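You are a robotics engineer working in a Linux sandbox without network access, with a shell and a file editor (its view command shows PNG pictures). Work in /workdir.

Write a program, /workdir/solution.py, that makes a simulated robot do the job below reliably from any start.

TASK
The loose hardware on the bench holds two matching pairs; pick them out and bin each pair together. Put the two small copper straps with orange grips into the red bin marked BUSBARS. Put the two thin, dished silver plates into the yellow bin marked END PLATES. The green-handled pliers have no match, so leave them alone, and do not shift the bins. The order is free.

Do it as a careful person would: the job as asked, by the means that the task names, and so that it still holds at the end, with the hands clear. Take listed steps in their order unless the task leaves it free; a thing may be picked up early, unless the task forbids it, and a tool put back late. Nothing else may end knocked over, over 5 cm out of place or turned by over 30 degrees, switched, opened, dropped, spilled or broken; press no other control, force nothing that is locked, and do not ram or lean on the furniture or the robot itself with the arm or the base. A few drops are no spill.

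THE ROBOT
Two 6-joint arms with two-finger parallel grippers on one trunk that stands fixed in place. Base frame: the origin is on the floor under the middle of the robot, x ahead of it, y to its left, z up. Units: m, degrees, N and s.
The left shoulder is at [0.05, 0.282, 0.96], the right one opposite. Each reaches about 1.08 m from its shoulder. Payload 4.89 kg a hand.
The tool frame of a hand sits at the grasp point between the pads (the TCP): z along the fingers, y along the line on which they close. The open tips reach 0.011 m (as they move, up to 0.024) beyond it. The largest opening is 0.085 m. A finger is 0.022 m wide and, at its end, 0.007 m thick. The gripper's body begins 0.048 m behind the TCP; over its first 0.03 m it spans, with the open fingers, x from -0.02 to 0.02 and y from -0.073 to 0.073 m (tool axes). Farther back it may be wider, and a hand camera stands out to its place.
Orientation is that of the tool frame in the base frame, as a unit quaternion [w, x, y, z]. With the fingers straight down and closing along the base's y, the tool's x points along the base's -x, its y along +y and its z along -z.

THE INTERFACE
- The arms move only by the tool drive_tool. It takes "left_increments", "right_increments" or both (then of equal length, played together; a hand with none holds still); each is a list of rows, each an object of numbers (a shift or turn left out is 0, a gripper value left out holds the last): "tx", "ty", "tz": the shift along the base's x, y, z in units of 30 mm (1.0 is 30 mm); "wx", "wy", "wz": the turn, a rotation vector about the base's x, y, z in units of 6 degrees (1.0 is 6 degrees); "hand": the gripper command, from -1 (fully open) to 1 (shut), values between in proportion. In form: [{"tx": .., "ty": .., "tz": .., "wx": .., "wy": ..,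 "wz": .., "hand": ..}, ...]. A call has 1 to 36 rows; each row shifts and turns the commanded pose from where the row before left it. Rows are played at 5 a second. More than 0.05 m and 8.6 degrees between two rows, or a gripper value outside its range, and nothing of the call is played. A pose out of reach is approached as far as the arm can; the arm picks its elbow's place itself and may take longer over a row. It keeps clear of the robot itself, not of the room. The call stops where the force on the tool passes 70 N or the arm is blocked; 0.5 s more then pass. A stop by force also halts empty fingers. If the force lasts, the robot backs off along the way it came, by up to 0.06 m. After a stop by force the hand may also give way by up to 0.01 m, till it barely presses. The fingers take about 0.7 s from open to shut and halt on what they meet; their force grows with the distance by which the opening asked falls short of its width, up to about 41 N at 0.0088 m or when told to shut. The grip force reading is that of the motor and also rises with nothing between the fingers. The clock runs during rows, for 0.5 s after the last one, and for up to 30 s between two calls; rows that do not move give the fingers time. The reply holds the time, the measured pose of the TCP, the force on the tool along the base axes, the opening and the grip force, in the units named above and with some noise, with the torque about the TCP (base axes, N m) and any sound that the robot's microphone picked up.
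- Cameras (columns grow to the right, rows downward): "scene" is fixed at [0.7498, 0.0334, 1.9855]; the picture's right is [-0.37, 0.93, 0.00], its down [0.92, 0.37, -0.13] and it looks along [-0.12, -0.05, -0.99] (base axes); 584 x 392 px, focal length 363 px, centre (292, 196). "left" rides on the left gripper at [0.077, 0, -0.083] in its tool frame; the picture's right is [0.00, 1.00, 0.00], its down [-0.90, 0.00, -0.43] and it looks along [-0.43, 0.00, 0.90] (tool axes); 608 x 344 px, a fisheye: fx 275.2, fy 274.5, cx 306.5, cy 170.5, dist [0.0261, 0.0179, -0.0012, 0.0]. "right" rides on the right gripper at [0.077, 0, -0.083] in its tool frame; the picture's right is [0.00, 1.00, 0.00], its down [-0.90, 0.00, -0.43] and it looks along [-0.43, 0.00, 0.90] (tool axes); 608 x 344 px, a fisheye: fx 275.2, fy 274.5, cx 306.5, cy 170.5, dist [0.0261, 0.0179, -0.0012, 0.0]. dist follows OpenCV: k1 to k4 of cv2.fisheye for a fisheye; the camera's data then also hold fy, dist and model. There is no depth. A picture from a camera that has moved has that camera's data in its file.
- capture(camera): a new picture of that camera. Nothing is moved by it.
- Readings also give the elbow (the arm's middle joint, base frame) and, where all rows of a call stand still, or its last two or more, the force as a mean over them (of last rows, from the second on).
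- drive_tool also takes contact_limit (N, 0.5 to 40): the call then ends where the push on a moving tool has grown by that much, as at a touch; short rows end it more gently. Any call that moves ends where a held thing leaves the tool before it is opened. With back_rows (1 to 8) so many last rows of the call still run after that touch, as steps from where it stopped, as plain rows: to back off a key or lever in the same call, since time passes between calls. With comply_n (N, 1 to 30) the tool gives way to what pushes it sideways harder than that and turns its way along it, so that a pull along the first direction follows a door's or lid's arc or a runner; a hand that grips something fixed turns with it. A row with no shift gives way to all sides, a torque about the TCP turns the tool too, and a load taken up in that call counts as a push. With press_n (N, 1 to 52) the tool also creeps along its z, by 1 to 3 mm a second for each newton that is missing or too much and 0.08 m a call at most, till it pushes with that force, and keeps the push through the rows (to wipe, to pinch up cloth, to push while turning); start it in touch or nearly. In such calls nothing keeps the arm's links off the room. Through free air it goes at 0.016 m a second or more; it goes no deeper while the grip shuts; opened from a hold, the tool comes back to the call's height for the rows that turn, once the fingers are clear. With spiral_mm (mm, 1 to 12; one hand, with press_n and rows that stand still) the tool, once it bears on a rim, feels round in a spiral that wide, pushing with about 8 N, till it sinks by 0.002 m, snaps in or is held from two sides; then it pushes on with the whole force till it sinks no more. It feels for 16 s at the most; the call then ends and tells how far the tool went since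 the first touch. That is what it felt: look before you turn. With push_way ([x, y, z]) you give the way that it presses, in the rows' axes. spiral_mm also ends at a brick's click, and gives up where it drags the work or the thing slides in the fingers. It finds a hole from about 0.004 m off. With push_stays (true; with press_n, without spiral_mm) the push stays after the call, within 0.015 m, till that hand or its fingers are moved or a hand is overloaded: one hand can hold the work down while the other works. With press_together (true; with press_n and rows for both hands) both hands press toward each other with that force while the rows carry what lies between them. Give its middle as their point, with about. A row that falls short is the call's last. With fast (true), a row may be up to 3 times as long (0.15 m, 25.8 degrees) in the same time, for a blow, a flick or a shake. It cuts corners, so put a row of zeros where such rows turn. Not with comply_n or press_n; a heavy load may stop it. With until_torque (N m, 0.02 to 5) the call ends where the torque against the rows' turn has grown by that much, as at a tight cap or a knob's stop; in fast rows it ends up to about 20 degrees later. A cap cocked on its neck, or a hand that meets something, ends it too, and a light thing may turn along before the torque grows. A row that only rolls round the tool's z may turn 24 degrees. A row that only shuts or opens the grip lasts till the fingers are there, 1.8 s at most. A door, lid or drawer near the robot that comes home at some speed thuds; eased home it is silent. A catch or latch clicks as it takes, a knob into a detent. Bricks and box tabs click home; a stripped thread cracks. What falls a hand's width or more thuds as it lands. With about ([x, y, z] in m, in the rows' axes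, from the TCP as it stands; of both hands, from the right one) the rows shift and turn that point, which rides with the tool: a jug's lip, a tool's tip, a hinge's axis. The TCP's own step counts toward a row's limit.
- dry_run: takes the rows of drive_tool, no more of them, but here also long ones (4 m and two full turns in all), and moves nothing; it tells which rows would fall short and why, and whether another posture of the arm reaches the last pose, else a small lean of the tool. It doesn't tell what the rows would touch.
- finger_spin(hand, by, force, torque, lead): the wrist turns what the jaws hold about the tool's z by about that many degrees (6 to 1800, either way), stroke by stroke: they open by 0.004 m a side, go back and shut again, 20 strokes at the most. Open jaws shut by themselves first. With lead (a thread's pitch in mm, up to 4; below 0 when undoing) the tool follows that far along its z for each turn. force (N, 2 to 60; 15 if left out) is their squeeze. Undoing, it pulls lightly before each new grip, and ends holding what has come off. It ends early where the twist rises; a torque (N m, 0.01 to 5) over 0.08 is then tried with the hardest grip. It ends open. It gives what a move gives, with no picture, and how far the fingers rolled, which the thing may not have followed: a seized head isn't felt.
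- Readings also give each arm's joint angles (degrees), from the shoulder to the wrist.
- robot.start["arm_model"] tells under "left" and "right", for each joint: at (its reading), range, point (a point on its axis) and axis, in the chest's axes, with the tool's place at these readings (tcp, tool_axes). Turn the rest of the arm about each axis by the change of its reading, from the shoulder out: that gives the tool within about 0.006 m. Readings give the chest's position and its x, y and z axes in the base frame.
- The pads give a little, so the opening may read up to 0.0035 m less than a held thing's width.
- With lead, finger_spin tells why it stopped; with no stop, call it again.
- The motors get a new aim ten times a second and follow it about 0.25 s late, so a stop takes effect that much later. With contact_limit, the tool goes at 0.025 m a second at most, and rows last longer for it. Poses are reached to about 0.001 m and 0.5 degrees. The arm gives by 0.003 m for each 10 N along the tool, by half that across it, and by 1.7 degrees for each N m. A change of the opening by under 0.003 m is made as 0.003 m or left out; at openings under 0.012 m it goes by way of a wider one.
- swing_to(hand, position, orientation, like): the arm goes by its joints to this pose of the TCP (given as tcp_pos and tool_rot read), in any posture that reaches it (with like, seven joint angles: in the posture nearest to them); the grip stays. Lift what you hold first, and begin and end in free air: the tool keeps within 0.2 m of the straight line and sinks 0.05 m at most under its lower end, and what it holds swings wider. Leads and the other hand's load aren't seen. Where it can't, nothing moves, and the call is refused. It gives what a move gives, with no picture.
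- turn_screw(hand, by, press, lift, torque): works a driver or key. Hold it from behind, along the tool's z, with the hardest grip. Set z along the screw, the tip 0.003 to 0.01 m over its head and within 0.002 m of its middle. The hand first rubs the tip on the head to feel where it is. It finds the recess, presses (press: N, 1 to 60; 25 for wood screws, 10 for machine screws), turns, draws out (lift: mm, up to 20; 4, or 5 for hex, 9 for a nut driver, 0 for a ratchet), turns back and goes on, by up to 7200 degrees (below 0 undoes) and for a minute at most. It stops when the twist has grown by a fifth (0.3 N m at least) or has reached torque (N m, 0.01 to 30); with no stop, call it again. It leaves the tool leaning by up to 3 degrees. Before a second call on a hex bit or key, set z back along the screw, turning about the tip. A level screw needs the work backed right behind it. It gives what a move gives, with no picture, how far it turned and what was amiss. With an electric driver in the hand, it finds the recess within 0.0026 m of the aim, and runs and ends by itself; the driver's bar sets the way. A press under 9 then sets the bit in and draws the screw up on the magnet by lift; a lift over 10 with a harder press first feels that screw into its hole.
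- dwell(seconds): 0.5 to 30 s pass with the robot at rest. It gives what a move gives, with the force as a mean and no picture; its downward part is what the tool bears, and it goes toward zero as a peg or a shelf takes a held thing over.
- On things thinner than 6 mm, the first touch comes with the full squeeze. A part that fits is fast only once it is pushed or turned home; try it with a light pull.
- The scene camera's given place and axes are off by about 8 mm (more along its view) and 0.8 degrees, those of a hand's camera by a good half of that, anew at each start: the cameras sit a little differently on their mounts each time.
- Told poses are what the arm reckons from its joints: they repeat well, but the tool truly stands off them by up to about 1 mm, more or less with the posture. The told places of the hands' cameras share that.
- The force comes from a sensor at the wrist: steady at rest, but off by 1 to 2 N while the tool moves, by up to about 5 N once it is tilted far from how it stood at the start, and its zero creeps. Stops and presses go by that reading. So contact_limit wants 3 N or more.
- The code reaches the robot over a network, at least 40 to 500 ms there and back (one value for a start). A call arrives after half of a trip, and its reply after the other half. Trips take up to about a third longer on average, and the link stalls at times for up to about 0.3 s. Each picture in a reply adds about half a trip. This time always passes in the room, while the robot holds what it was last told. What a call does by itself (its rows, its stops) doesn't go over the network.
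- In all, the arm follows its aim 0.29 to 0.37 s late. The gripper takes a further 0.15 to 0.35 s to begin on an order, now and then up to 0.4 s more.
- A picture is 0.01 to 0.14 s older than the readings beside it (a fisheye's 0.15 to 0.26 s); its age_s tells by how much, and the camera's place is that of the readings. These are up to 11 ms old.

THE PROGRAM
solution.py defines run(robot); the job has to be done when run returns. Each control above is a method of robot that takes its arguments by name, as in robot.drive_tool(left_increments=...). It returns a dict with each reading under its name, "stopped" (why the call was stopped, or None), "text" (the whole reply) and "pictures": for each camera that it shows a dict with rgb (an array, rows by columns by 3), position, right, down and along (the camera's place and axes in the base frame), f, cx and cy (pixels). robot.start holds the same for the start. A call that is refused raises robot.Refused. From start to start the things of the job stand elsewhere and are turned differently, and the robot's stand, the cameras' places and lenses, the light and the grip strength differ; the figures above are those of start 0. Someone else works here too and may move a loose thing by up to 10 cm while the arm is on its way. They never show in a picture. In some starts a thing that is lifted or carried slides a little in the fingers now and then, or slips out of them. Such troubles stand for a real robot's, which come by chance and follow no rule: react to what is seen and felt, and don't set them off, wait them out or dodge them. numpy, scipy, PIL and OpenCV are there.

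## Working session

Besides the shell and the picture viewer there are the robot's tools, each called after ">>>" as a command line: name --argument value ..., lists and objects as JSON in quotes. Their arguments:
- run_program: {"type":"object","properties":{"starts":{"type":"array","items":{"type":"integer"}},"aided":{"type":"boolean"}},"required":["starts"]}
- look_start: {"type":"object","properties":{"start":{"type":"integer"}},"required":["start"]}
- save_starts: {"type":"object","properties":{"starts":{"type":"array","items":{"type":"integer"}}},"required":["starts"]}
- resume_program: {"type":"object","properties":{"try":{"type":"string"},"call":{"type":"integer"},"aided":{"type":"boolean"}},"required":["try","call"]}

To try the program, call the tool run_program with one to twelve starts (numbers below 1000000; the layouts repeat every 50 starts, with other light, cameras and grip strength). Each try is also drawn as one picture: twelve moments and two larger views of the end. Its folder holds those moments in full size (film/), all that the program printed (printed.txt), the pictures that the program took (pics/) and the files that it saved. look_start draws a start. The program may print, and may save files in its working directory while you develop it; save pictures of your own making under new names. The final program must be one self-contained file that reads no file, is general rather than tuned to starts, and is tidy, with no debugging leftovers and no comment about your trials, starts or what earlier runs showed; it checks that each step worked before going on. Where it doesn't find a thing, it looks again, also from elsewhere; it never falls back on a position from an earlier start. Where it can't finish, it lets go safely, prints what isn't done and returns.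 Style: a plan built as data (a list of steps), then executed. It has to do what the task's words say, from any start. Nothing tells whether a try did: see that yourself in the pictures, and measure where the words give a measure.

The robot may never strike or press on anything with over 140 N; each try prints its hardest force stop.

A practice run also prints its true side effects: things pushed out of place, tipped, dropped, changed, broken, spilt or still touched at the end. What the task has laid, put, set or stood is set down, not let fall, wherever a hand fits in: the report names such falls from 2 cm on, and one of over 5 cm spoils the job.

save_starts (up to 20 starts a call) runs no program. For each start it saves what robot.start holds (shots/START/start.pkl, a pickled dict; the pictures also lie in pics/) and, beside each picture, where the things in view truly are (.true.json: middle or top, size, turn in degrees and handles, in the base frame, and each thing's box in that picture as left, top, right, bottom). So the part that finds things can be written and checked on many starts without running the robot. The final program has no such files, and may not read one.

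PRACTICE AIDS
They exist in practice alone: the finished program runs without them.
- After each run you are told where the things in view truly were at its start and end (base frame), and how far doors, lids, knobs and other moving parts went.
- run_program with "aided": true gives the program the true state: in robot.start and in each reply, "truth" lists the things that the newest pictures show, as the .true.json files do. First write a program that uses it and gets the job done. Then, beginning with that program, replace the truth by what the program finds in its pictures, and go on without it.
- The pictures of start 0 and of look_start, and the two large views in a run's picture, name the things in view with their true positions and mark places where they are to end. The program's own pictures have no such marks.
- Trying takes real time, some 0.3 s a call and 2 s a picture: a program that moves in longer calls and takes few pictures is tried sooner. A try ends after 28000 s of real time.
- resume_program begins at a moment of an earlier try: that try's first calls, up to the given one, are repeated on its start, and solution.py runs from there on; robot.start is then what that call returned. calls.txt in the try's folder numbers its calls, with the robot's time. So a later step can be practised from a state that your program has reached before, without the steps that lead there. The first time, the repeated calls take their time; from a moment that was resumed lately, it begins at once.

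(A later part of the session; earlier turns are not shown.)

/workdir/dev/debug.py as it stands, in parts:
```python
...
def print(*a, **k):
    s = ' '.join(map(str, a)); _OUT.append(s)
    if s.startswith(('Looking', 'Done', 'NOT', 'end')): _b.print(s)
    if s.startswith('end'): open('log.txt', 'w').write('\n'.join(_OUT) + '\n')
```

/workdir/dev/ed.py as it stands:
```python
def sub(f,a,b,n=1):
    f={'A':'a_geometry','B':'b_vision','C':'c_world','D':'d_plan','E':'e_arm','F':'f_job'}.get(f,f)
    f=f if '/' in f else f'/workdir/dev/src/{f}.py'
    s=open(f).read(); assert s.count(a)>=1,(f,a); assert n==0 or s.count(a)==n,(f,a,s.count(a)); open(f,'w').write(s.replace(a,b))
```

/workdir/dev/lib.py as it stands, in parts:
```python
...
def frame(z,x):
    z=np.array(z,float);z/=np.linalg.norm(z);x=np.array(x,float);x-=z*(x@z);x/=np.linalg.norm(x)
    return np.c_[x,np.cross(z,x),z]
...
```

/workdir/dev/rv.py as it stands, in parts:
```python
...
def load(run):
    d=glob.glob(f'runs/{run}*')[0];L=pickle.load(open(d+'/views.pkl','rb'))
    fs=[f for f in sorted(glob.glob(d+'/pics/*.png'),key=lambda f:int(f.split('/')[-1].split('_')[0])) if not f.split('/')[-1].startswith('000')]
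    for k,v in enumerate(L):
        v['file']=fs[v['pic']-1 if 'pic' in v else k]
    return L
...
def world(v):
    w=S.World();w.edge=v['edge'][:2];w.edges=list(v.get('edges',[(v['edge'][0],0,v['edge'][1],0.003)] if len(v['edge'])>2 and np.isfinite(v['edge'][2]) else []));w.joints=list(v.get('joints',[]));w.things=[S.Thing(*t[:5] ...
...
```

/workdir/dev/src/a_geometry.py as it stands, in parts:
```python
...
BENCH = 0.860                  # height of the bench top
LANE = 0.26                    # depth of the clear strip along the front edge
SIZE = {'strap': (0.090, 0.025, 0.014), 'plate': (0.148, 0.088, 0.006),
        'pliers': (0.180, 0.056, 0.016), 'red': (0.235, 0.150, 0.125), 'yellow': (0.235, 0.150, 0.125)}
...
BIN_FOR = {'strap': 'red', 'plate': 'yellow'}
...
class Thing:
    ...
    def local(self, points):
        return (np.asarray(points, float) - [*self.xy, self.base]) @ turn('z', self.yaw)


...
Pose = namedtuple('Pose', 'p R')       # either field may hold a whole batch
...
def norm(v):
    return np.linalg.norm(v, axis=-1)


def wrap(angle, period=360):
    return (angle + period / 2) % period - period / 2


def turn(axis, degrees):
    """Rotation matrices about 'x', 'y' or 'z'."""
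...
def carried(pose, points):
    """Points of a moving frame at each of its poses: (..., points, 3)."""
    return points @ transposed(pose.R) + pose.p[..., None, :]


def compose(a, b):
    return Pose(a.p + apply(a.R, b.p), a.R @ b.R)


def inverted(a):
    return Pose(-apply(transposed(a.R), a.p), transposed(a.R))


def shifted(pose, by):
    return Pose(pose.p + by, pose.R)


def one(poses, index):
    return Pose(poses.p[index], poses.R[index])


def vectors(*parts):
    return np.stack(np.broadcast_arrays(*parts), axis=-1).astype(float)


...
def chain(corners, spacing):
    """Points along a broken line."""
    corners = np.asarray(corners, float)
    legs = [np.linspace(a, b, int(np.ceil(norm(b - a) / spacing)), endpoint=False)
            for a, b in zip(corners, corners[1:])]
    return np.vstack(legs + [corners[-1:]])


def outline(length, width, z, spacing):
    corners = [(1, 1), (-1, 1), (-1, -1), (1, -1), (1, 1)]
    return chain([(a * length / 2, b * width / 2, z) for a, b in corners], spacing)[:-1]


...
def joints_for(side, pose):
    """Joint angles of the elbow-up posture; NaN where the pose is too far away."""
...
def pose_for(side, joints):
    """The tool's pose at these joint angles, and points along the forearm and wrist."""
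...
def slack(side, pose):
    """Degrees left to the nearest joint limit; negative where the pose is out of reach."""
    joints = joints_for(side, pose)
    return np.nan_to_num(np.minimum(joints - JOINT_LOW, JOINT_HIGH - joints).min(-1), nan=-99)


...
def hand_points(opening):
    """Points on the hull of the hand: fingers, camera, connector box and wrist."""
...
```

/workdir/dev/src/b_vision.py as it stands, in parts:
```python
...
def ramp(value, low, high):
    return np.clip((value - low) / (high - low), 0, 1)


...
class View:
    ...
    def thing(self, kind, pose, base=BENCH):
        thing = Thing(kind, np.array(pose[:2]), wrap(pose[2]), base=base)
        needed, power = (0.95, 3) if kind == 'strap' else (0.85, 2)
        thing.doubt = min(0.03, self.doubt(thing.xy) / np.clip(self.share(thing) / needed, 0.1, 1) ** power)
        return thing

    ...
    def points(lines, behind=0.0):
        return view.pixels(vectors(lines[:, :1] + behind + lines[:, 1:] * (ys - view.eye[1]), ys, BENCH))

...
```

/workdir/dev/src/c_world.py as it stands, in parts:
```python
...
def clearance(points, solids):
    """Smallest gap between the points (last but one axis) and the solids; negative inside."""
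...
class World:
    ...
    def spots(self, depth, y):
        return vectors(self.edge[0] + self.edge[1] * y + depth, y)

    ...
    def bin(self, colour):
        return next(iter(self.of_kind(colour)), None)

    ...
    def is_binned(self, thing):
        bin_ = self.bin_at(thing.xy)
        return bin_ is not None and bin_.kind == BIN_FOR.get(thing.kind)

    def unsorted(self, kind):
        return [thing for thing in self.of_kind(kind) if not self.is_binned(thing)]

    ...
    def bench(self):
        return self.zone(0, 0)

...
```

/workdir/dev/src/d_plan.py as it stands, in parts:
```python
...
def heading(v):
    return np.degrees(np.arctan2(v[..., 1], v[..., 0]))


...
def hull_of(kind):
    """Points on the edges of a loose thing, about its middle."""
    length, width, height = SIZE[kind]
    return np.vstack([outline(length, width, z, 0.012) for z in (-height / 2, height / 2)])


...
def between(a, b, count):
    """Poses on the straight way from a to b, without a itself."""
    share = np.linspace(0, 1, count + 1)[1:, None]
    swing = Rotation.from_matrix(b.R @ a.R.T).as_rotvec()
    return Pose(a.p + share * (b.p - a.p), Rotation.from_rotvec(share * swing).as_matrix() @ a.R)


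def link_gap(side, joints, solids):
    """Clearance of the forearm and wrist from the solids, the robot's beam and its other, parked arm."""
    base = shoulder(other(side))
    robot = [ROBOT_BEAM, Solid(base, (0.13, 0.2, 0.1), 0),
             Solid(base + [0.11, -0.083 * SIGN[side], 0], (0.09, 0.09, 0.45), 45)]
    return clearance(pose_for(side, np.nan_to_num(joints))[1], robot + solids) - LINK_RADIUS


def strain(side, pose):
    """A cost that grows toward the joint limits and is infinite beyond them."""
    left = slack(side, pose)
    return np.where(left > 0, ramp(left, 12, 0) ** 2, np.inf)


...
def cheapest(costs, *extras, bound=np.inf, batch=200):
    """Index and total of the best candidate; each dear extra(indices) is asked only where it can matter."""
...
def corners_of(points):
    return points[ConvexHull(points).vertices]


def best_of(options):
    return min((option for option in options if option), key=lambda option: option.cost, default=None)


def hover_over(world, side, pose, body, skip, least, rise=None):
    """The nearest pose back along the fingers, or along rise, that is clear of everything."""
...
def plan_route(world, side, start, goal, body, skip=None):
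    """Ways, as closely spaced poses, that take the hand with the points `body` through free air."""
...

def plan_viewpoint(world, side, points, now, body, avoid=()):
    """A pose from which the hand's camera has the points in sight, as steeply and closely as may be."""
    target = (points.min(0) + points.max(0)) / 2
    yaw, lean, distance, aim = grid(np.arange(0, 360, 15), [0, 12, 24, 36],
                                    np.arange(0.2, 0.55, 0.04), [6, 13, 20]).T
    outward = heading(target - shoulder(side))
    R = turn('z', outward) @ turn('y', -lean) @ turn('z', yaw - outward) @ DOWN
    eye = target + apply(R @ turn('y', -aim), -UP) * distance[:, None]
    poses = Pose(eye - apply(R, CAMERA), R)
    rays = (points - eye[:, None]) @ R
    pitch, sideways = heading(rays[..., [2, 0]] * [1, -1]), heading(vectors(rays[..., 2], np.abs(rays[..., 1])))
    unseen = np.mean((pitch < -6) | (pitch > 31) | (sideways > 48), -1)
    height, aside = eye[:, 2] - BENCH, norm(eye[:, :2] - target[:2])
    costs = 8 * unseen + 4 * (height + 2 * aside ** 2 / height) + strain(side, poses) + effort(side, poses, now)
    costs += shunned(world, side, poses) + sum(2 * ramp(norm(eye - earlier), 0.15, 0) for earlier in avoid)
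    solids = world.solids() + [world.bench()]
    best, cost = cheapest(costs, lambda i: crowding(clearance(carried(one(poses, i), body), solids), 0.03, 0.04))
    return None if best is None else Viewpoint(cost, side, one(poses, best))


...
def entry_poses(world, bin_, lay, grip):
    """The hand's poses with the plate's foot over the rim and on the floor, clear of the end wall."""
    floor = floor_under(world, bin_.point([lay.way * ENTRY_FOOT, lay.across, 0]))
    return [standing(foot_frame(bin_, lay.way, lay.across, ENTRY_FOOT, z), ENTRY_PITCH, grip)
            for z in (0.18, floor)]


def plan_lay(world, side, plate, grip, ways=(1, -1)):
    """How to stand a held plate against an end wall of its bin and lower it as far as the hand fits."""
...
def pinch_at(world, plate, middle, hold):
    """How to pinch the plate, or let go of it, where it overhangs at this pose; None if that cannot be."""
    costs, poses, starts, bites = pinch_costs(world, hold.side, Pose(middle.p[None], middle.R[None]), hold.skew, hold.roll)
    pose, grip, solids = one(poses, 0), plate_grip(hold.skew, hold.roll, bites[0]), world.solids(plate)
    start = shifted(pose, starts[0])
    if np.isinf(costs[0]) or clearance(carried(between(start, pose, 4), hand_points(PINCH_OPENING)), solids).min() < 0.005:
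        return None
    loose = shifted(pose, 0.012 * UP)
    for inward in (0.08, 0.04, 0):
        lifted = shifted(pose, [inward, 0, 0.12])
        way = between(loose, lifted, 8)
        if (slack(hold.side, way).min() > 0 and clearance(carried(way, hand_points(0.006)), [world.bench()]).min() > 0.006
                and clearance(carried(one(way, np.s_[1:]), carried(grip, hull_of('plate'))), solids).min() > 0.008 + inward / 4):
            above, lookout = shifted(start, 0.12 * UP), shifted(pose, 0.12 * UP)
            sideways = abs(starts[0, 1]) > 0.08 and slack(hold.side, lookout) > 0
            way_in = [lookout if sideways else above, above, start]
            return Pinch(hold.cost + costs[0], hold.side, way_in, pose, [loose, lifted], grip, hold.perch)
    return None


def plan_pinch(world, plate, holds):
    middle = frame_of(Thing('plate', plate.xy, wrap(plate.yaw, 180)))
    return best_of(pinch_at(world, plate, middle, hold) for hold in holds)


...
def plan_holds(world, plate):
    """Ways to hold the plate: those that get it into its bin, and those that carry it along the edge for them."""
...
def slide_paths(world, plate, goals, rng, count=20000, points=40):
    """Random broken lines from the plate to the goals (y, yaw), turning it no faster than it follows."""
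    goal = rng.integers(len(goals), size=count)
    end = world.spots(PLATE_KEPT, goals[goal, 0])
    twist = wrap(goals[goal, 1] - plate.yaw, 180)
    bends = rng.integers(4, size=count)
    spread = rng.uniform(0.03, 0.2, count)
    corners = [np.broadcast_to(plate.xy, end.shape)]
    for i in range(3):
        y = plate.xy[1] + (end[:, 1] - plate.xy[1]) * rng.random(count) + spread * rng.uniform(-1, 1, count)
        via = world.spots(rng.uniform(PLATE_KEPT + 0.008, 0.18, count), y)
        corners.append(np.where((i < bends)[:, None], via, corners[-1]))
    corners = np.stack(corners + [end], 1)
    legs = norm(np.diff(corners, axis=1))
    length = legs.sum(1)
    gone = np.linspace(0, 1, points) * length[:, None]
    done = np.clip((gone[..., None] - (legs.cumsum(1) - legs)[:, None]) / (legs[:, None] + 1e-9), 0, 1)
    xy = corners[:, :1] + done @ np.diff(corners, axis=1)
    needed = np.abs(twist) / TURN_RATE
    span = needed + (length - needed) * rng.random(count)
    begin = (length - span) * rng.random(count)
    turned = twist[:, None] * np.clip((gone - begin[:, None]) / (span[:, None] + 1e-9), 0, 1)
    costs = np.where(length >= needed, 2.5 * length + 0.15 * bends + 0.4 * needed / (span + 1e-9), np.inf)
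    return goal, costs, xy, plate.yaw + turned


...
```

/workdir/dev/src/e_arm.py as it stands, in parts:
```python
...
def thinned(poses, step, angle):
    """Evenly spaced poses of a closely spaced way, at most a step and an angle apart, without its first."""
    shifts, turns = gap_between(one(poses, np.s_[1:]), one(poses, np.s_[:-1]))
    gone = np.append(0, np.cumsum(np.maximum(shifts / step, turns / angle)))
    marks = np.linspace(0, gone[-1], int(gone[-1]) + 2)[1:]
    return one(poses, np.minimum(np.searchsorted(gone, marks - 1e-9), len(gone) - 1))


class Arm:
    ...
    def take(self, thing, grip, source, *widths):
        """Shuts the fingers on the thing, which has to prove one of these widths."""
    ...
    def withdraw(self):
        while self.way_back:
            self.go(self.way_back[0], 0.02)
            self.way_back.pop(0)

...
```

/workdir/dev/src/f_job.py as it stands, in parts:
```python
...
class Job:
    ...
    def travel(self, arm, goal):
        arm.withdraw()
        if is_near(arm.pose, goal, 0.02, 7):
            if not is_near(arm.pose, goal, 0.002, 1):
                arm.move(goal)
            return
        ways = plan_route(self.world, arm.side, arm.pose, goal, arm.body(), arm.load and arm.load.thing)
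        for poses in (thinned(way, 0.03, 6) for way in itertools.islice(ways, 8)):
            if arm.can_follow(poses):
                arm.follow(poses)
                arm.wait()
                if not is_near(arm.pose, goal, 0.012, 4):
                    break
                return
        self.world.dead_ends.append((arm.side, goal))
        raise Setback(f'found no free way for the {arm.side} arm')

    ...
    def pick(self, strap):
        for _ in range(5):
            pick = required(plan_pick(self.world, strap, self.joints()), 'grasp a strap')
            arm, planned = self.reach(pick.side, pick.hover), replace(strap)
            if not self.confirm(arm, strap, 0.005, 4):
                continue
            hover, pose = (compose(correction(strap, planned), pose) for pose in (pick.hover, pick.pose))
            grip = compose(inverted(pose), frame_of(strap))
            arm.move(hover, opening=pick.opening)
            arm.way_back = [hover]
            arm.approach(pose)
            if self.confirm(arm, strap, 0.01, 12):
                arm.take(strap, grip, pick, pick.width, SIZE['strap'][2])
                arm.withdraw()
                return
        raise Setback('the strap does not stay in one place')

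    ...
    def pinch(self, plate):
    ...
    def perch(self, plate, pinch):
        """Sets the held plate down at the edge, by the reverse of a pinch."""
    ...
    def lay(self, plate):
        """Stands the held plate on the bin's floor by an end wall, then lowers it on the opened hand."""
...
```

```bash
cd /workdir && grep -n -B14 -A6 "plate slipped" runs/029_start13/log.txt | cut -c1-220; echo; grep -n -B10 -A6 "plate slipped" runs/029_start12/log.txt | cut -c1-220
```

```text
67-      [167] stop: stopped in row 10 (right hand): TOUCH
68-    [167] touch -0.4 mm
69-    [170] look right h0.11 e0.541/0.004 j-0.119 plate(0.656,0.137,48 e8,-4,0 d3.0) cpu0.2
70-    [173] look right h0.11 e0.541/0.004 j-0.119 plate(0.664,0.199,35 e6,-5,1 d3.0) cpu0.2
71-    [176] look right h0.11 e0.541/0.004 j-0.119 plate(0.584,0.202,21 e5,-8,1 d3.2) cpu0.1
72-    [179] look right h0.11 e0.541/0.004 j-0.119 plate(0.566,0.210,18 e1,1,1 d3.3) cpu0.2
73-    [184] look right h0.23 e0.541/0.004 j-0.119 plate(0.567,0.209,18 e2,0,-0 d2.6) pliers(0.668,0.344,-5 e-3,1,-5 d5.1) cpu0.6
74-    plan_pinch right cost 1.21 psi 28 from [-0.043 -0.023  0.   ] grip [0.013 0.    0.066] cpu0.2
75-[184] t=380 pinch plate [0.567 0.209] 18
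76-    plan_pinch right cost 1.21 psi 28 from [-0.043 -0.023  0.   ] grip [0.013 0.    0.066] cpu0.2
77-    [190] look right h0.12 e0.541/0.004 j-0.119 plate(0.571,0.205,18 e6,-4,-0 d3.9) pliers(0.600,0.339,-173 e-71,-4,-173 d30.0) cpu0.2
78-    [194] take opening 0.0060
79-[196] t=412 lay plate [0.567 0.209] 18
80-      [198] stop: stopped in row 14 (right hand): the held thing left the tool
81:Looking again: the plate slipped out of the fingers.
82-[199] t=417 survey 
83-    [204] look scene h1.07 e0.541/0.004 j-0.119 (7 things) cpu1.4
84-[204] t=429 inspect plate [ 0.623 -0.234] 156
85-    [209] look right h0.24 e0.541/0.002 j-0.120 plate(0.620,-0.245,156 e-0,-1,0 d2.5) cpu0.4
86-[209] t=439 inspect plate [0.933 0.795] 4
87-    [217] look left h0.35 e0.542/0.001 j-0.120  cpu0.3
--
135-    [415] look right h0.39 e0.541/0.000 j-0.120  cpu0.4
136-    [423] look left h0.46 e0.541/0.000 j-0.120 red(0.878,0.177,89 e4,3,-1 d3.9) yellow(0.830,-0.156,100 e1,7,-0 d4.5) strap(0.906,0.176,109 e6,4,-1 d3.9) strap(0.862,0.207,20 e5,6,-2 d4.0) plate(0.590,0.002,-7 e5,4,-
137-    [428] look left h0.36 e0.541/0.000 j-0.120 red(0.870,0.174,90 e-4,0,0 d3.7) strap(0.896,0.174,108 e-4,2,-2 d3.8) strap(0.855,0.198,18 e-2,-3,-4 d3.6) cpu0.7
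138-    [436] look right h0.36 e0.541/0.000 j-0.120 yellow(0.825,-0.160,101 e-4,3,1 d3.6) cpu0.4
139-    [444] look left h0.36 e0.541/0.000 j-0.120 strap(0.853,0.190,19 e-4,-11,-3 d6.0) strap(0.895,0.164,109 e-5,-8,-1 d6.5) cpu0.7
140-    [452] look right h0.36 e0.541/0.000 j-0.120  cpu0.5
141-[452] t=932 slide plate [ 0.58  -0.004] -7
142-    plan_pinch right cost 1.78 psi 3 from [-0.041 -0.002  0.   ] grip [0.013 0.    0.074] cpu0.2
143-[452] t=932 pinch plate [ 0.58  -0.004] -7
144-    plan_pinch right cost 1.78 psi 3 from [-0.041 -0.002  0.   ] grip [0.013 0.    0.074] cpu0.2
145-    [458] look right h0.12 e0.541/0.000 j-0.120 plate(0.587,-0.008,-8 e2,-6,-2 d4.0) cpu0.2
146-    [462] take opening 0.0060
147-[464] t=967 lay plate [ 0.58  -0.004] -7
148-      [466] stop: stopped in row 27 (right hand): the held thing left the tool
149:Looking again: the plate slipped out of the fingers.
150-[467] t=975 survey 
151-    [472] look scene h1.07 e0.541/0.000 j-0.120 (5 things) cpu1.6
152-    [477] look right h0.39 e0.541/0.000 j-0.120 yellow(0.830,-0.165,101 e1,-2,1 d6.8) pliers(0.671,0.346,4 e-1,7,1 d5.3) cpu0.8
153-    [485] look left h0.39 e0.541/0.000 j-0.120 red(0.868,0.172,92 e-6,-2,2 d9.9) strap(0.902,0.167,106 e2,-5,-4 d8.9) pliers(0.670,0.346,2 e-2,7,-1 d3.5) cpu0.6
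154-    [493] look right h0.39 e0.540/0.000 j-0.120 yellow(0.829,-0.161,100 e-0,2,-0 d6.8) cpu0.5
155-    [501] look left h0.39 e0.540/0.000 j-0.120 strap(0.899,0.164,106 e-1,-8,-4 d8.0) pliers(0.669,0.346,1 e-3,7,-2 d4.5) cpu0.7

108-    plan_pinch left cost 8.43 psi -41 from [-0.034  0.029  0.   ] grip [ 0.019 -0.     0.068] RELAY [ 0.454 -0.11   0.863] cpu0.1
109-    plan_slide right cost 9.02 len 0.03 to [ 0.521 -0.21 ] turn 1 cpu1.0
110-[268] t=584 pinch plate [ 0.519 -0.239] 154
111-    plan_pinch left cost 8.43 psi -41 from [-0.034  0.029  0.   ] grip [ 0.019 -0.     0.068] RELAY [ 0.454 -0.11   0.863] cpu0.1
112-    [278] look left h0.12 e0.491/0.000 j-0.121 plate(0.520,-0.236,155 e1,-0,1 d3.8) cpu0.1
113-    [282] take opening 0.0059
114-      [284] stop: stopped in row 7 (left hand): the arm was blocked (forearm on something outside)
115-[284] t=628 lay plate [ 0.519 -0.239] 154
116-[284] t=628 perch plate [ 0.519 -0.239] 154
117-      [288] stop: stopped in row 3 (left hand): the held thing left the tool
118:Looking again: the plate slipped out of the fingers.
119-[290] t=636 survey 
120-    [296] look scene h1.11 e0.491/0.000 j-0.121 (7 things) cpu0.9
121-[296] t=650 inspect plate [ 0.64  -0.125] 159
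122-    [301] look left h0.24 e0.491/0.000 j-0.121 plate(0.635,-0.111,158 e0,3,-0 d2.5) cpu0.2
123-[301] t=662 slide plate [ 0.635 -0.111] 158
124-    plan_pinch None cpu0.1
```

View /workdir/runs/029_start13/film.png

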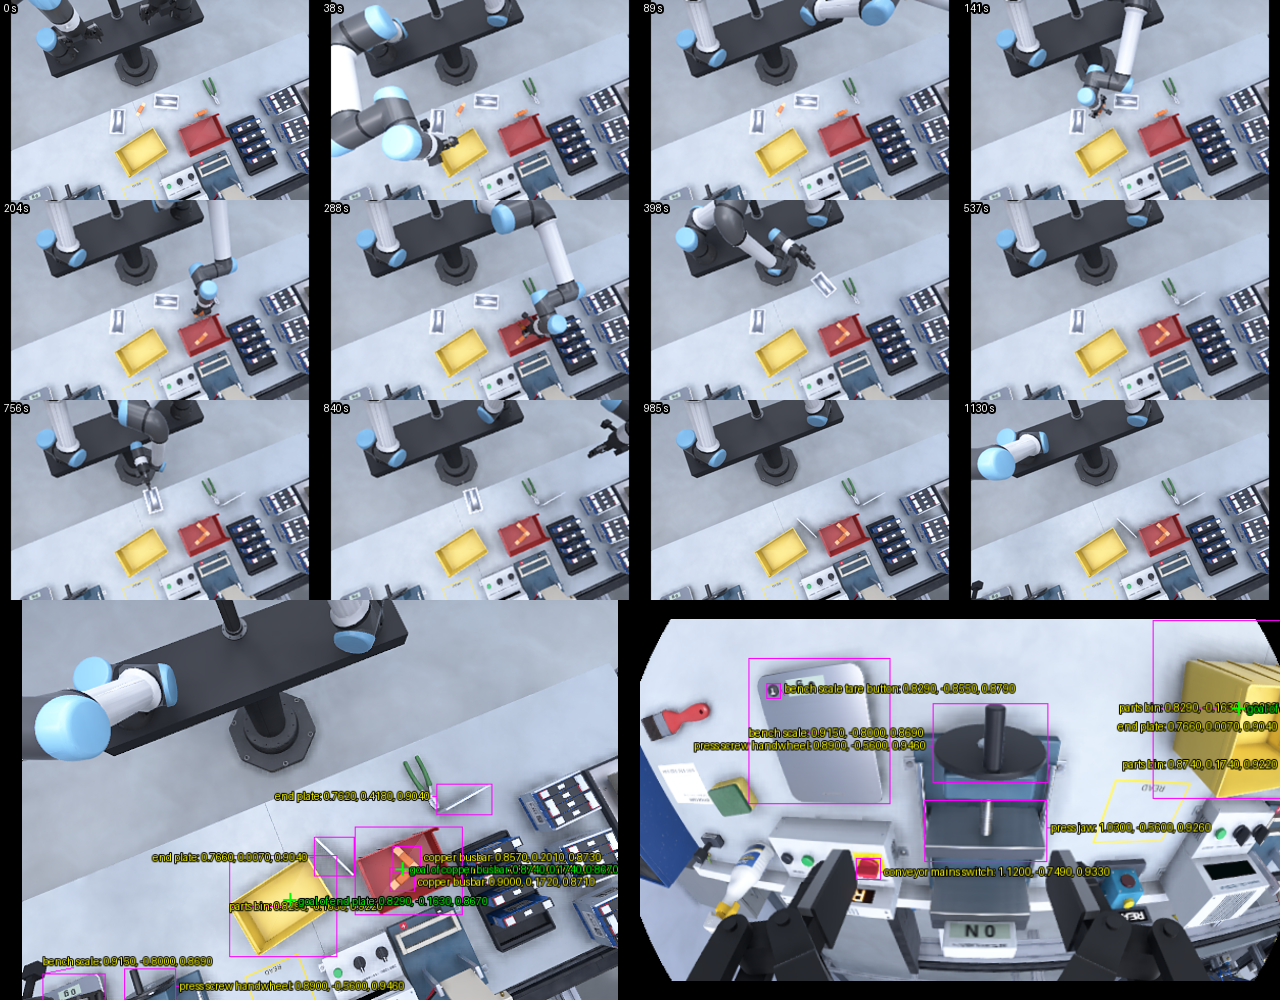

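```bash
cd /workdir && sed -n '196,201p;464,469p' runs/029_start13/calls.txt | cut -c1-400; ls runs/029_start13/film; sed -n '280,292p' runs/029_start12/calls.txt | cut -c1-200
```

```text
196 411.9 s drive_tool
197 412.6 s dry_run
198 416.1 s drive_tool
199 417.3 s dwell
200 417.7 s dry_run
201 425.6 s drive_tool
464 967.0 s drive_tool
465 967.6 s dry_run
466 973.8 s drive_tool
467 975.2 s dwell
468 975.5 s dry_run
469 980.8 s drive_tool
00_0s.png
01_38s.png
02_89s.png
03_141s.png
04_204s.png
05_288s.png
06_398s.png
07_537s.png
08_756s.png
09_840s.png
10_985s.png
11_1130s.png
280 619.5 s drive_tool
281 622.3 s drive_tool
282 624.4 s drive_tool
283 625.6 s drive_tool
284 628.1 s drive_tool
285 628.5 s dry_run
286 630.3 s drive_tool
287 631.7 s dwell
288 633.4 s drive_tool
289 634.7 s dwell
290 636.1 s drive_tool
291 636.5 s dry_run
292 644.9 s drive_tool
```

```bash
cd /workdir && export OMP_NUM_THREADS=1; cat > dev/t8.py <<'EOF'
import sys; sys.path.insert(0,'dev')
from rv import *
from S import *
L=load(sys.argv[1])
for k,v in enumerate(L):
    if v['stage']=='pinch' and v['call'] in eval(sys.argv[2]):
        w=world(v);p=min(w.unsorted('plate'),key=lambda p:norm(p.xy-v['tool'][0][:2]))
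        pin=plan_pinch(w,p,plan_holds(w,p));lay=plan_lay(w,pin.side,p,pin.grip)
        above,_=entry_poses(w,w.bin('yellow'),lay,pin.grip)
        body=np.vstack([hand_points(0.006),carried(pin.grip,hull_of('plate'))])
        way=next(plan_route(w,pin.side,pin.way_up[1],above,body,p))
        J=joints_for(pin.side,way);print(pin.side,'way',lay.way,J[0],J[-1])
        n=len(way.p)
        for i in np.linspace(0,n-1,12).astype(int):
            m=compose(one(way,i),pin.grip);print('  ',m.p,'long',m.R[:,0].round(2),'normal',m.R[:,2].round(2))
EOF
python dev/t8.py 029_start13 '[190,458]'
```

```text
right way -1 [ 44.983  54.712  90.649 235.361 107.29  -90.   ] [ 16.826  45.421  30.069  83.279 120.592   1.695]
   [0.647 0.209 0.983] long [0.95 0.3  0.  ] normal [-0. -0.  1.]
   [0.648 0.21  1.156] long [0.95 0.3  0.  ] normal [-0. -0.  1.]
   [0.678 0.217 1.17 ] long [ 0.94  0.3  -0.19] normal [ 0.22 -0.08  0.97]
   [0.705 0.216 1.154] long [ 0.87  0.27 -0.41] normal [ 0.47 -0.2   0.86]
   [0.716 0.201 1.14 ] long [ 0.76  0.22 -0.62] normal [ 0.65 -0.35  0.68]
   [0.71  0.174 1.132] long [ 0.61  0.16 -0.78] normal [ 0.73 -0.51  0.46]
   [0.688 0.139 1.132] long [ 0.42  0.1  -0.9 ] normal [ 0.69 -0.69  0.24]
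   [0.65  0.098 1.14 ] long [ 0.22  0.05 -0.97] normal [ 0.53 -0.85  0.07]
   [0.596 0.05  1.158] long [ 0.01  0.02 -1.  ] normal [ 0.27 -0.96 -0.01]
   [0.55  0.002 1.18 ] long [-0.16 -0.02 -0.99] normal [ 0.01 -1.    0.02]
   [ 0.705 -0.088  1.139] long [-0.01 -0.24 -0.97] normal [ 0.1  -0.97  0.24]
   [ 0.837 -0.209  1.106] long [ 0.09 -0.49 -0.87] normal [ 0.16 -0.85  0.5 ]
right way -1 [ 43.101  47.551 110.601 248.152 129.949 -90.   ] [ 17.282  45.108  29.587  82.437 120.603   1.787]
   [ 0.62  -0.004  0.983] long [ 0.99 -0.12  0.  ] normal [-0. -0.  1.]
   [0.626 0.002 1.131] long [ 0.99 -0.12 -0.  ] normal [0. 0. 1.]
   [0.656 0.017 1.176] long [ 0.99 -0.1  -0.13] normal [ 0.12 -0.08  0.99]
   [0.696 0.033 1.162] long [ 0.94 -0.08 -0.33] normal [ 0.3  -0.21  0.93]
   [0.719 0.034 1.146] long [ 0.84 -0.07 -0.53] normal [ 0.47 -0.37  0.8 ]
   [0.722 0.023 1.133] long [ 0.7  -0.08 -0.71] normal [ 0.58 -0.53  0.62]
   [0.702 0.    1.127] long [ 0.5  -0.08 -0.86] normal [ 0.58 -0.71  0.4 ]
   [ 0.662 -0.027  1.132] long [ 0.27 -0.07 -0.96] normal [ 0.48 -0.86  0.2 ]
   [ 0.601 -0.058  1.15 ] long [ 0.03 -0.04 -1.  ] normal [ 0.25 -0.97  0.05]
   [ 0.555 -0.088  1.173] long [-0.16 -0.03 -0.99] normal [ 0.01 -1.    0.02]
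   [ 0.706 -0.142  1.14 ] long [-0.02 -0.26 -0.97] normal [ 0.11 -0.96  0.26]
   [ 0.834 -0.207  1.106] long [ 0.09 -0.49 -0.87] normal [ 0.16 -0.85  0.5 ]
```

```bash
cd /workdir && export OMP_NUM_THREADS=1; cat > dev/t9.py <<'EOF'
import sys; sys.path.insert(0,'dev')
from rv import *
from S import *
L=load('029_start12')
for k,v in enumerate(L):
    if v['stage']=='pinch' and v['call']==278:
        w=world(v);p=min(w.unsorted('plate'),key=lambda p:norm(p.xy-v['tool'][0][:2]))
        pin=plan_pinch(w,p,plan_holds(w,p))
        way=between(pin.pose,pin.way_up[1],8);J=joints_for(pin.side,way)
        print(pin.side,pin.pose.p,pin.way_up[1].p,link_gap(pin.side,J,[w.bench()]));print(J[[0,-1]]);print(pose_for(pin.side,J)[1][[0,5,7]])
EOF
python dev/t9.py; grep -n -B12 -A3 "found no way" runs/029_start12/log.txt runs/029_start11/log.txt | cut -c18-240
```

```text
left [ 0.454 -0.208  0.863] [ 0.534 -0.208  0.983] [ 0.052  0.043  0.035  0.026  0.017  0.009 -0.    -0.009]
[[ 49.83   63.362  98.512 251.874  98.941 -90.   ]
 [ 44.177  52.281  97.004 239.285  93.288 -90.   ]]
[[[ 0.305  0.13   1.151]
  [ 0.344  0.083  0.964]
  [ 0.384  0.037  0.778]
  [ 0.281 -0.05   0.778]
  [ 0.281 -0.05   0.878]
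  [ 0.327 -0.089  0.878]]

 [[ 0.304  0.17   1.203]
  [ 0.365  0.107  1.028]
  [ 0.427  0.044  0.853]
  [ 0.331 -0.05   0.853]
  [ 0.331 -0.05   0.953]
  [ 0.377 -0.089  0.953]]

 [[ 0.301  0.186  1.22 ]
  [ 0.373  0.116  1.052]
  [ 0.445  0.046  0.883]
  [ 0.351 -0.05   0.883]
  [ 0.351 -0.05   0.983]
  [ 0.397 -0.089  0.983]]]
log.txt-35-    [97] look left h0.11 e0.490/0.005 j-0.120 strap(0.734,0.019,66 e-1,-0,1 d14.1) cpu0.0
log.txt-36-    [98] take opening 0.0441
log.txt-37-[99] t=228 set_down strap [0.731 0.02 ] 65
log.txt-38-    [104] look left h0.32 e0.490/0.005 j-0.120 red(0.819,0.210,-179 e-1,-0,1 d7.0) strap(0.820,0.177,0 e-0,1,0 d22.1) plate(0.587,0.122,82 e3,4,2 d7.0) cpu0.4
log.txt-39-        in hand: off (tool axes, mm) [-4.1  0.4 -0.4] yaw 0.0 want 0 tilt 5 want 5
log.txt-40-      [107] stop: stopped in row 4 (left hand): TOUCH
log.txt-41-[109] t=252 check strap [0.792 0.249] -0
log.txt-42-[109] t=252 inspect strap [0.792 0.249] -0
log.txt-43-    [115] look left h0.30 e0.490/0.004 j-0.118 red(0.820,0.212,-180 e-0,2,0 d2.9) strap(0.792,0.248,0 e0,2,0 d2.8) strap(0.820,0.179,0 e-0,3,0 d3.0) plate(0.586,0.124,80 e2,6,-0 d4.1) cpu0.4
log.txt-44-[115] t=259 slide plate [0.84  0.796] 1
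log.txt-45-    plan_pinch None cpu0.1
log.txt-46-    plan_slide None cpu1.0
log.txt:47:Looking again: found no way to get a plate to the edge.
log.txt-48-[115] t=259 survey 
log.txt-49-    [119] look scene h1.11 e0.490/0.004 j-0.118 (8 things) cpu0.9
log.txt-50-[119] t=271 inspect plate [0.582 0.111] 80

log.txt-96-    [246] look right h0.13 e0.542/0.002 j-0.070 plate(0.630,-0.164,2 e1,1,-1 d3.3) cpu0.2
log.txt-97-      [247] stop: stopped in row 10 (right hand): TOUCH
log.txt-98-    [247] touch -0.3 mm
log.txt-99-    [250] look right h0.11 e0.542/0.002 j-0.070 plate(0.581,-0.150,2 e1,1,1 d3.2) cpu0.2
log.txt-100-    [255] look right h0.23 e0.542/0.002 j-0.070 plate(0.581,-0.151,0 e1,0,-1 d2.5) cpu0.2
log.txt-101-    plan_pinch left cost 5.50 psi -20 from [-0.035  0.013  0.   ] grip [ 0.025 -0.     0.075] cpu0.1
log.txt-102-    plan_slide right cost 5.39 len 0.01 to [ 0.572 -0.15 ] turn -0 cpu1.0
log.txt-103-[255] t=534 pinch plate [ 0.581 -0.151] 0
log.txt-104-    plan_pinch left cost 5.50 psi -20 from [-0.035  0.013  0.   ] grip [ 0.025 -0.     0.075] cpu0.1
log.txt-105-    [265] look left h0.12 e0.542/0.002 j-0.070 plate(0.579,-0.150,-0 e-1,1,-1 d3.5) cpu0.3
log.txt-106-    [269] take opening 0.0060
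log.txt-107-[271] t=577 lay plate [ 0.581 -0.151] 0
log.txt:108:Looking again: found no way to lay the plate into its bin.
log.txt-109-[271] t=577 perch plate [ 0.581 -0.151] 0
log.txt-110-      [273] stop: stopped in row 9 (left hand): TOUCH
log.txt-111-    [273] touch -1.3 mm
```

```bash
cd /workdir && PYTHONPATH=dev python - <<'EOF'
from ed import sub
sub('A','''def outline(length''','''def spaced(corners, legs, count):
    """So many evenly spaced points on each of a batch of broken lines, whose legs count this long."""
    gone = np.linspace(0, 1, count) * legs.sum(-1, keepdims=True)
    begun = (legs.cumsum(-1) - legs)[..., None, :]
    done = np.clip((gone[..., None] - begun) / (legs[..., None, :] + 1e-9), 0, 1)
    return corners[..., :1, :] + done @ np.diff(corners, axis=-2)


def outline(length''')
sub('D','''    done = np.clip((gone[..., None] - (legs.cumsum(1) - legs)[:, None]) / (legs[:, None] + 1e-9), 0, 1)
    xy = corners[:, :1] + done @ np.diff(corners, axis=1)
''','')
sub('D',"    return goal, costs, xy, plate.yaw + turned\n","    return goal, costs, spaced(corners, legs, points), plate.yaw + turned\n")
sub('D','''def plan_viewpoint(''','''def carry_paths(world, first, last, rng, count=6000):
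    """Random broken lines in (x, y, z, yaw, share of the tilt): along the bench, up, and over to the goal."""
    def some(low, high, shape=()):
        return rng.uniform(low, high, (count, *shape))

    yaw = heading(first.R[:, 0])
    twist = wrap(heading(last.R[:, 0]) - yaw)
    twist = twist - 360 * np.sign(twist) * (some(0, 1) < 0.3)
    yaws = yaw + twist[:, None] * np.sort(np.clip(some(-0.6, 1.4, [3]), 0, 1)) + some(-45, 45, [1]) * (some(0, 1, [1]) < 0.6)
    tilts = np.sort(np.clip(some(-0.4, 1.4, [2]), 0, 1))
    low, high = first.p[2] + 0.18 * some(0, 1) ** 4, last.p[2] + some(-0.08, 0.03)
    y = first.p[1] + (last.p[1] - first.p[1]) * some(0, 1.3)
    foot = world.spots(some(0.08, 0.2), y)
    inward = first.p[:2] + some(0, 1, [1]) * (world.spots(some(0.1, 0.18), (4 * first.p[1] + y) / 5) - first.p[:2])
    over = foot + (last.p[:2] - foot) * np.minimum(some(0.5, 1.4, [1]), 1)
    corners = [(*first.p, yaw, 0), (*inward.T, low, yaw, 0), (*foot.T, low, yaws[:, 0], 0),
               (*foot.T, np.maximum(low, high), yaws[:, 1], tilts[:, 0]),
               (*over.T, np.maximum(high, last.p[2] - 0.04), yaws[:, 2], tilts[:, 1]), (*last.p, yaw + twist, 1)]
    return np.stack([vectors(*corner, y)[:, :-1] for corner in corners], 1)


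def fall_risk(world, thing, points):
    """How badly it might end if the thing slipped at these points: by its height and by what lies below."""
    depth, risk = world.depth(points), 0.2
    for below in world.things:
        if below is not thing and not world.is_binned(below):
            beside = np.abs(below.local(points)[..., :2]) - np.array(SIZE[below.kind][:2]) / 2
            if below.kind == BIN_FOR[thing.kind]:
                astray = ramp(beside.max(-1), -0.045, 0)
            else:
                risk = risk + ramp(beside.max(-1), 0.1, 0) * (4 if below.kind in BIN_FOR.values() else 0.7)
    risk = risk + 3 * ramp(depth, 0.13, 0.03) + 1.5 * ramp(depth, 0.17, LANE + 0.05)
    return 0.01 + astray * risk * (points[..., 2] - BENCH)


def plan_carry(world, side, start, goal, body, thing, grip):
    """A way for a held thing that keeps it low and unrolled until it rises to its bin; at most one."""
    first, last = compose(start, grip), compose(goal, grip)
    level, tilted = (turn('z', -heading(frame.R[:, 0])) @ frame.R for frame in (first, last))
    tilt = Rotation.from_matrix(tilted @ level.T).as_rotvec()
    corners = carry_paths(world, first, last, np.random.default_rng(0))
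    steps = np.diff(corners, axis=1)
    legs = np.maximum(norm(steps[..., :3]) / 0.03, norm(steps[..., 3:] * [1, np.degrees(norm(tilt))]) / 6)
    costs = fall_risk(world, thing, spaced(corners[..., :3], legs, 40)).mean(-1) * legs.sum(-1)
    solids = world.solids(thing) + [world.bench()]
    needed = min(0.022, *(clearance(carried(pose, body), solids) - 0.004 for pose in (start, goal)))

    def poses(some, count):
        path = spaced(corners[some], legs[some], count)
        tilts = Rotation.from_rotvec(path[..., 4].reshape(-1, 1) * tilt).as_matrix().reshape(*path.shape[:-1], 3, 3)
        return compose(Pose(path[..., :3], turn('z', path[..., 3]) @ tilts @ level), inverted(grip))

    def reach(some):
        way = poses(some, 50)
        joints = joints_for(side, way)
        leaps = np.nan_to_num(np.abs(np.diff(joints, axis=1))).max((1, 2))
        free = link_gap(side, joints, solids).min(1) > min(0.01, link_gap(side, joints[0, 0], solids) - 0.003)
        return np.where(free & (leaps < 25), 0.3 * strain(side, way).max(1), np.inf)

    def room(some, points=corners_of(body)):
        return np.where(clearance(carried(poses(some, 50), points), solids).min(1) > needed, 0, np.inf)

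    best, _ = cheapest(costs, reach, room, lambda some: room(some, body), batch=100)
    if best is not None:
        yield poses(best, 400)


def plan_viewpoint(''')
sub('D','''    for inward in (0.08, 0.04, 0):
        lifted = shifted(pose, [inward, 0, 0.12])
        way = between(loose, lifted, 8)
        if (slack(hold.side, way).min() > 0 and clearance(carried(way, hand_points(0.006)), [world.bench()]).min() > 0.006
                and clearance(carried(one(way, np.s_[1:]), carried(grip, hull_of('plate'))), solids).min() > 0.008 + inward / 4):
''','''    for inward, rise in [(0.06, 0.045), (0.03, 0.045), (0.04, 0.09), (0, 0.045), (0, 0.12)]:
        lifted = shifted(pose, [inward, 0, rise])
        way = between(loose, lifted, 6)
        if (slack(hold.side, way).min() > 0 and link_gap(hold.side, joints_for(hold.side, way), [world.bench()]).min() > inward / 4
                and clearance(carried(way, hand_points(0.006)), [world.bench()]).min() > 0.006 + inward / 10
                and clearance(carried(way, carried(grip, hull_of('plate'))), solids).min() > 0.008 + inward / 4):
''')
sub('D','''    return best_of(pinch_at(world, plate, middle, hold) for hold in holds)
''','''    pinches = sorted(filter(None, (pinch_at(world, plate, middle, hold) for hold in holds)), key=lambda pinch: pinch.cost)
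    return next((pinch for pinch in pinches if pinch.perch or plan_lay(world, pinch.side, plate, pinch.grip)), None)
''')
sub('F','''        ways = plan_route(self.world, arm.side, arm.pose, goal, arm.body(), arm.load and arm.load.thing)
''','''        trip = self.world, arm.side, arm.pose, goal, arm.body()
        ways = itertools.chain(plan_carry(*trip, arm.load.thing, arm.load.grip) if arm.load else [],
                               plan_route(*trip, arm.load and arm.load.thing))
''')
sub('F','''                arm.take(strap, grip, pick, pick.width, SIZE['strap'][2])
                arm.withdraw()
''','''                arm.take(strap, grip, pick, pick.width, SIZE['strap'][2])
                arm.way_back = [hover_over(self.world, arm.side, pose, arm.body(), strap, 0.035) or hover]
                arm.withdraw()
''')
EOF
cat > dev/t8.py <<'EOF'
import sys; sys.path.insert(0,'dev')
from rv import *
from S import *
def job(d):
  L=load(d.split('/')[1]);o=[]
  for k,v in enumerate(L[:-1]):
    nx=L[k+1]
    if v['stage']=='pinch' and nx['stage']!='pinch' and nx['stage']!='inspect':
        w=world(v);p=min(w.unsorted('plate'),key=lambda p:norm(p.xy-v['tool'][0][:2]))
        pin=plan_pinch(w,p,plan_holds(w,p))
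        if not pin: o.append(f'{d} {k} NOPINCH');continue
        if pin.perch: goal=pin.perch.way_up[1]
        else:
            lay=plan_lay(w,pin.side,p,pin.grip);goal,_=entry_poses(w,w.bin('yellow'),lay,pin.grip)
        body=np.vstack([hand_points(0.006),carried(pin.grip,hull_of('plate'))]);side,grip,start=pin.side,pin.grip,pin.way_up[1]
    elif v['stage']=='pick' and nx['stage']=='set_down':
        w=world(v);p=min(w.unsorted('strap'),key=lambda p:norm(p.xy-v['tool'][0][:2]));side=v['cam']
        grip=Pose(*nx['load'][1]);body=np.vstack([hand_points(nx['opening']),carried(grip,hull_of('strap'))])
        start=hover_over(w,side,Pose(*v['tool']),body,p,0.035);goal=Pose(*nx['tool'])
        if not start: o.append(f'{d} {k} NOHOVER');continue
    else: continue
    t0=time.time();way=next(plan_carry(w,side,start,goal,body,p,grip),None);dt=time.time()-t0
    old=next(plan_route(w,side,start,goal,body,p),None)
    def risk(way):
        if way is None: return 'NONE'
        th=thinned(way,0.03,6);m=compose(th,grip);return '%.2f/%d'%(fall_risk(w,p,m.p).sum(),len(th.p))
    o.append(f'{d[5:]} {k} {p.kind} {side} from {compose(start,grip).p} to {compose(goal,grip).p} new {risk(way)} old {risk(old)} t{dt:.1f}')
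  return '\n'.join(o)
from multiprocessing import Pool
with Pool(2) as P:
    for r in P.imap(job,sorted(glob.glob('runs/'+sys.argv[1]))): print(r)
EOF
export OMP_NUM_THREADS=1; python dev/t8.py '02[79]*'
```

```text
multiprocessing.pool.RemoteTraceback: 
"""
Traceback (most recent call last):
  File "/workdir/dev/t8.py", line 27, in job
    o.append(f'{d[5:]} {k} {p.kind} {side} from {compose(start,grip).p} to {compose(goal,grip).p} new {risk(way)} old {risk(old)} t{dt:.1f}')
                                                                                                       ~~~~^^^^^
  File "/workdir/dev/t8.py", line 26, in risk
    th=thinned(way,0.03,6);m=compose(th,grip);return '%.2f/%d'%(fall_risk(w,p,m.p).sum(),len(th.p))
       ^^^^^^^
NameError: name 'thinned' is not defined. Did you mean: 'shunned'?
"""

The above exception was the direct cause of the following exception:

Traceback (most recent call last):
  File "/workdir/dev/t8.py", line 31, in <module>
    for r in P.imap(job,sorted(glob.glob('runs/'+sys.argv[1]))): print(r)
             ~~~~~~^^^^^^^^^^^^^^^^^^^^^^^^^^^^^^^^^^^^^^^^^^^^
NameError: name 'thinned' is not defined
```

```bash
cd /workdir && sed -i 's/\[a-d\]_\*/[a-e]_*/' dev/rv.py dev/pt.py && export OMP_NUM_THREADS=1; python dev/t8.py '02[79]*'
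```

```text
027_start0 7 strap left from [ 0.616 -0.13   0.902] to [0.915 0.115 1.059] new 2.13/22 old 3.75/18 t0.4
027_start0 17 plate right from [0.657 0.06  0.908] to [ 0.969 -0.132  1.106] new 1.19/26 old 13.87/23 t0.3
027_start0 46 plate right from [0.656 0.063 0.908] to [ 0.97  -0.13   1.106] new 1.14/28 old 13.99/23 t0.3
027_start1 8 strap left from [ 0.672 -0.117  0.901] to [0.835 0.042 1.06 ] new 1.39/13 old 2.08/14 t0.4
027_start1 12 strap left from [0.624 0.112 0.902] to [0.804 0.059 1.069] new 2.16/20 old 3.53/19 t0.3
027_start1 20 plate right from [0.61  0.031 0.908] to [ 0.917 -0.222  1.106] new 1.20/28 old 15.63/24 t0.2
027_start2 6 strap left from [0.58  0.279 0.903] to [0.836 0.127 1.067] new 1.20/16 old 2.03/16 t0.3
027_start2 10 strap left from [ 0.646 -0.01   0.901] to [0.827 0.186 1.062] new 1.04/15 old 3.14/16 t0.3
027_start2 22 plate right from [0.603 0.179 0.908] to [ 0.844 -0.077  1.106] new 2.59/27 old 15.37/37 t0.2
027_start2 42 plate right from [0.596 0.119 0.908] to [ 0.841 -0.071  1.106] new 1.43/30 old 14.80/38 t0.1
027_start3 7 strap right from [ 0.52  -0.44   0.902] to [ 0.804 -0.072  1.062] new 2.43/25 old 10.46/22 t0.2
027_start3 15 strap right from [0.569 0.139 0.901] to [ 0.809 -0.111  1.066] new 1.23/17 old 2.14/16 t0.3
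027_start3 55 plate right from [0.549 0.118 0.908] to [ 0.866 -0.304  1.106] new 2.08/33 old 18.81/27 t0.3
029_start10 10 strap left from [0.768 0.366 0.901] to [0.921 0.216 1.056] new 1.09/15 old 2.01/15 t0.3
029_start10 14 strap left from [0.769 0.071 0.9  ] to [0.918 0.151 1.047] new 1.05/14 old 2.28/17 t0.3
029_start10 27 plate right from [0.66  0.033 0.908] to [ 0.869 -0.11   1.106] new 1.20/28 old 13.64/40 t0.2
029_start10 45 plate right from [ 0.651 -0.181  0.908] to [ 0.869 -0.109  1.106] new 1.41/26 old 14.37/42 t0.3
029_start11 11 strap left from [0.585 0.1   0.902] to [0.844 0.248 1.066] new 0.79/16 old 2.88/15 t0.5
029_start11 15 strap left from [0.635 0.6   0.921] to [0.868 0.242 1.062] new 1.53/35 old 5.83/23 t0.2
029_start11 28 plate right from [0.61  0.246 0.908] to [0.888 0.068 1.106] new 2.47/29 old 15.53/28 t0.3
029_start11 44 plate left from [ 0.611 -0.151  0.908] to [0.893 0.069 1.106] new 1.65/30 old 6.18/26 t0.3
029_start11 51 plate left from [ 0.609 -0.151  0.908] to [0.886 0.072 1.106] new 1.69/30 old 6.32/26 t0.4
029_start12 9 strap left from [0.549 0.261 0.902] to [0.821 0.199 1.061] new 1.26/15 old 2.42/14 t0.5
029_start12 16 strap left from [0.731 0.022 1.062] to [0.792 0.233 1.064] new 1.19/18 old 1.74/11 t0.2
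029_start12 35 plate right from [0.553 0.209 0.908] to [ 0.893 -0.203  1.106] new 3.22/32 old 12.74/30 t0.2
029_start12 48 plate left from [ 0.549 -0.239  0.908] to [ 0.554 -0.122  0.908] new 0.75/6 old 0.46/4 t0.3
029_start12 59 plate right from [0.553 0.12  0.908] to [ 0.894 -0.204  1.106] new 2.48/39 old 9.77/29 t0.2
029_start13 12 strap left from [ 0.602 -0.091  0.902] to [0.862 0.157 1.059] new 2.13/20 old 4.64/17 t0.3
029_start13 21 strap left from [0.715 0.223 0.958] to [0.864 0.243 1.07 ] new 0.96/17 old 2.17/18 t0.2
029_start13 33 plate right from [0.597 0.209 0.908] to [ 0.837 -0.209  1.106] new 1.34/35 old 11.34/41 t0.2
029_start13 70 plate right from [ 0.61  -0.004  0.908] to [ 0.834 -0.207  1.106] new 1.49/29 old 13.07/39 t0.3
029_start14 9 strap left from [ 0.607 -0.052  0.901] to [0.899 0.171 1.061] new 3.68/61 old 10.03/51 t0.8
029_start14 17 strap left from [0.619 0.376 0.92 ] to [0.898 0.124 1.071] new 2.16/18 old 3.61/18 t0.3
029_start14 29 plate right from [0.609 0.061 0.908] to [ 0.863 -0.244  1.106] new 1.62/33 old 10.84/26 t0.3
029_start14 42 plate right from [ 0.608 -0.002  0.908] to [ 0.863 -0.242  1.106] new 1.50/32 old 10.36/28 t0.3
029_start4 8 strap left from [ 0.745 -0.028  0.901] to [0.916 0.073 1.055] new 1.27/16 old 2.70/19 t0.2
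029_start4 12 strap left from [0.75  0.344 0.922] to [0.909 0.106 1.066] new 1.91/29 old 3.84/24 t0.2
029_start4 21 plate right from [0.653 0.029 0.908] to [ 0.949 -0.258  1.106] new 1.06/27 old 9.98/25 t0.2
029_start4 38 plate right from [ 0.663 -0.001  0.908] to [ 0.95  -0.255  1.106] new 0.96/26 old 11.70/24 t0.2
```

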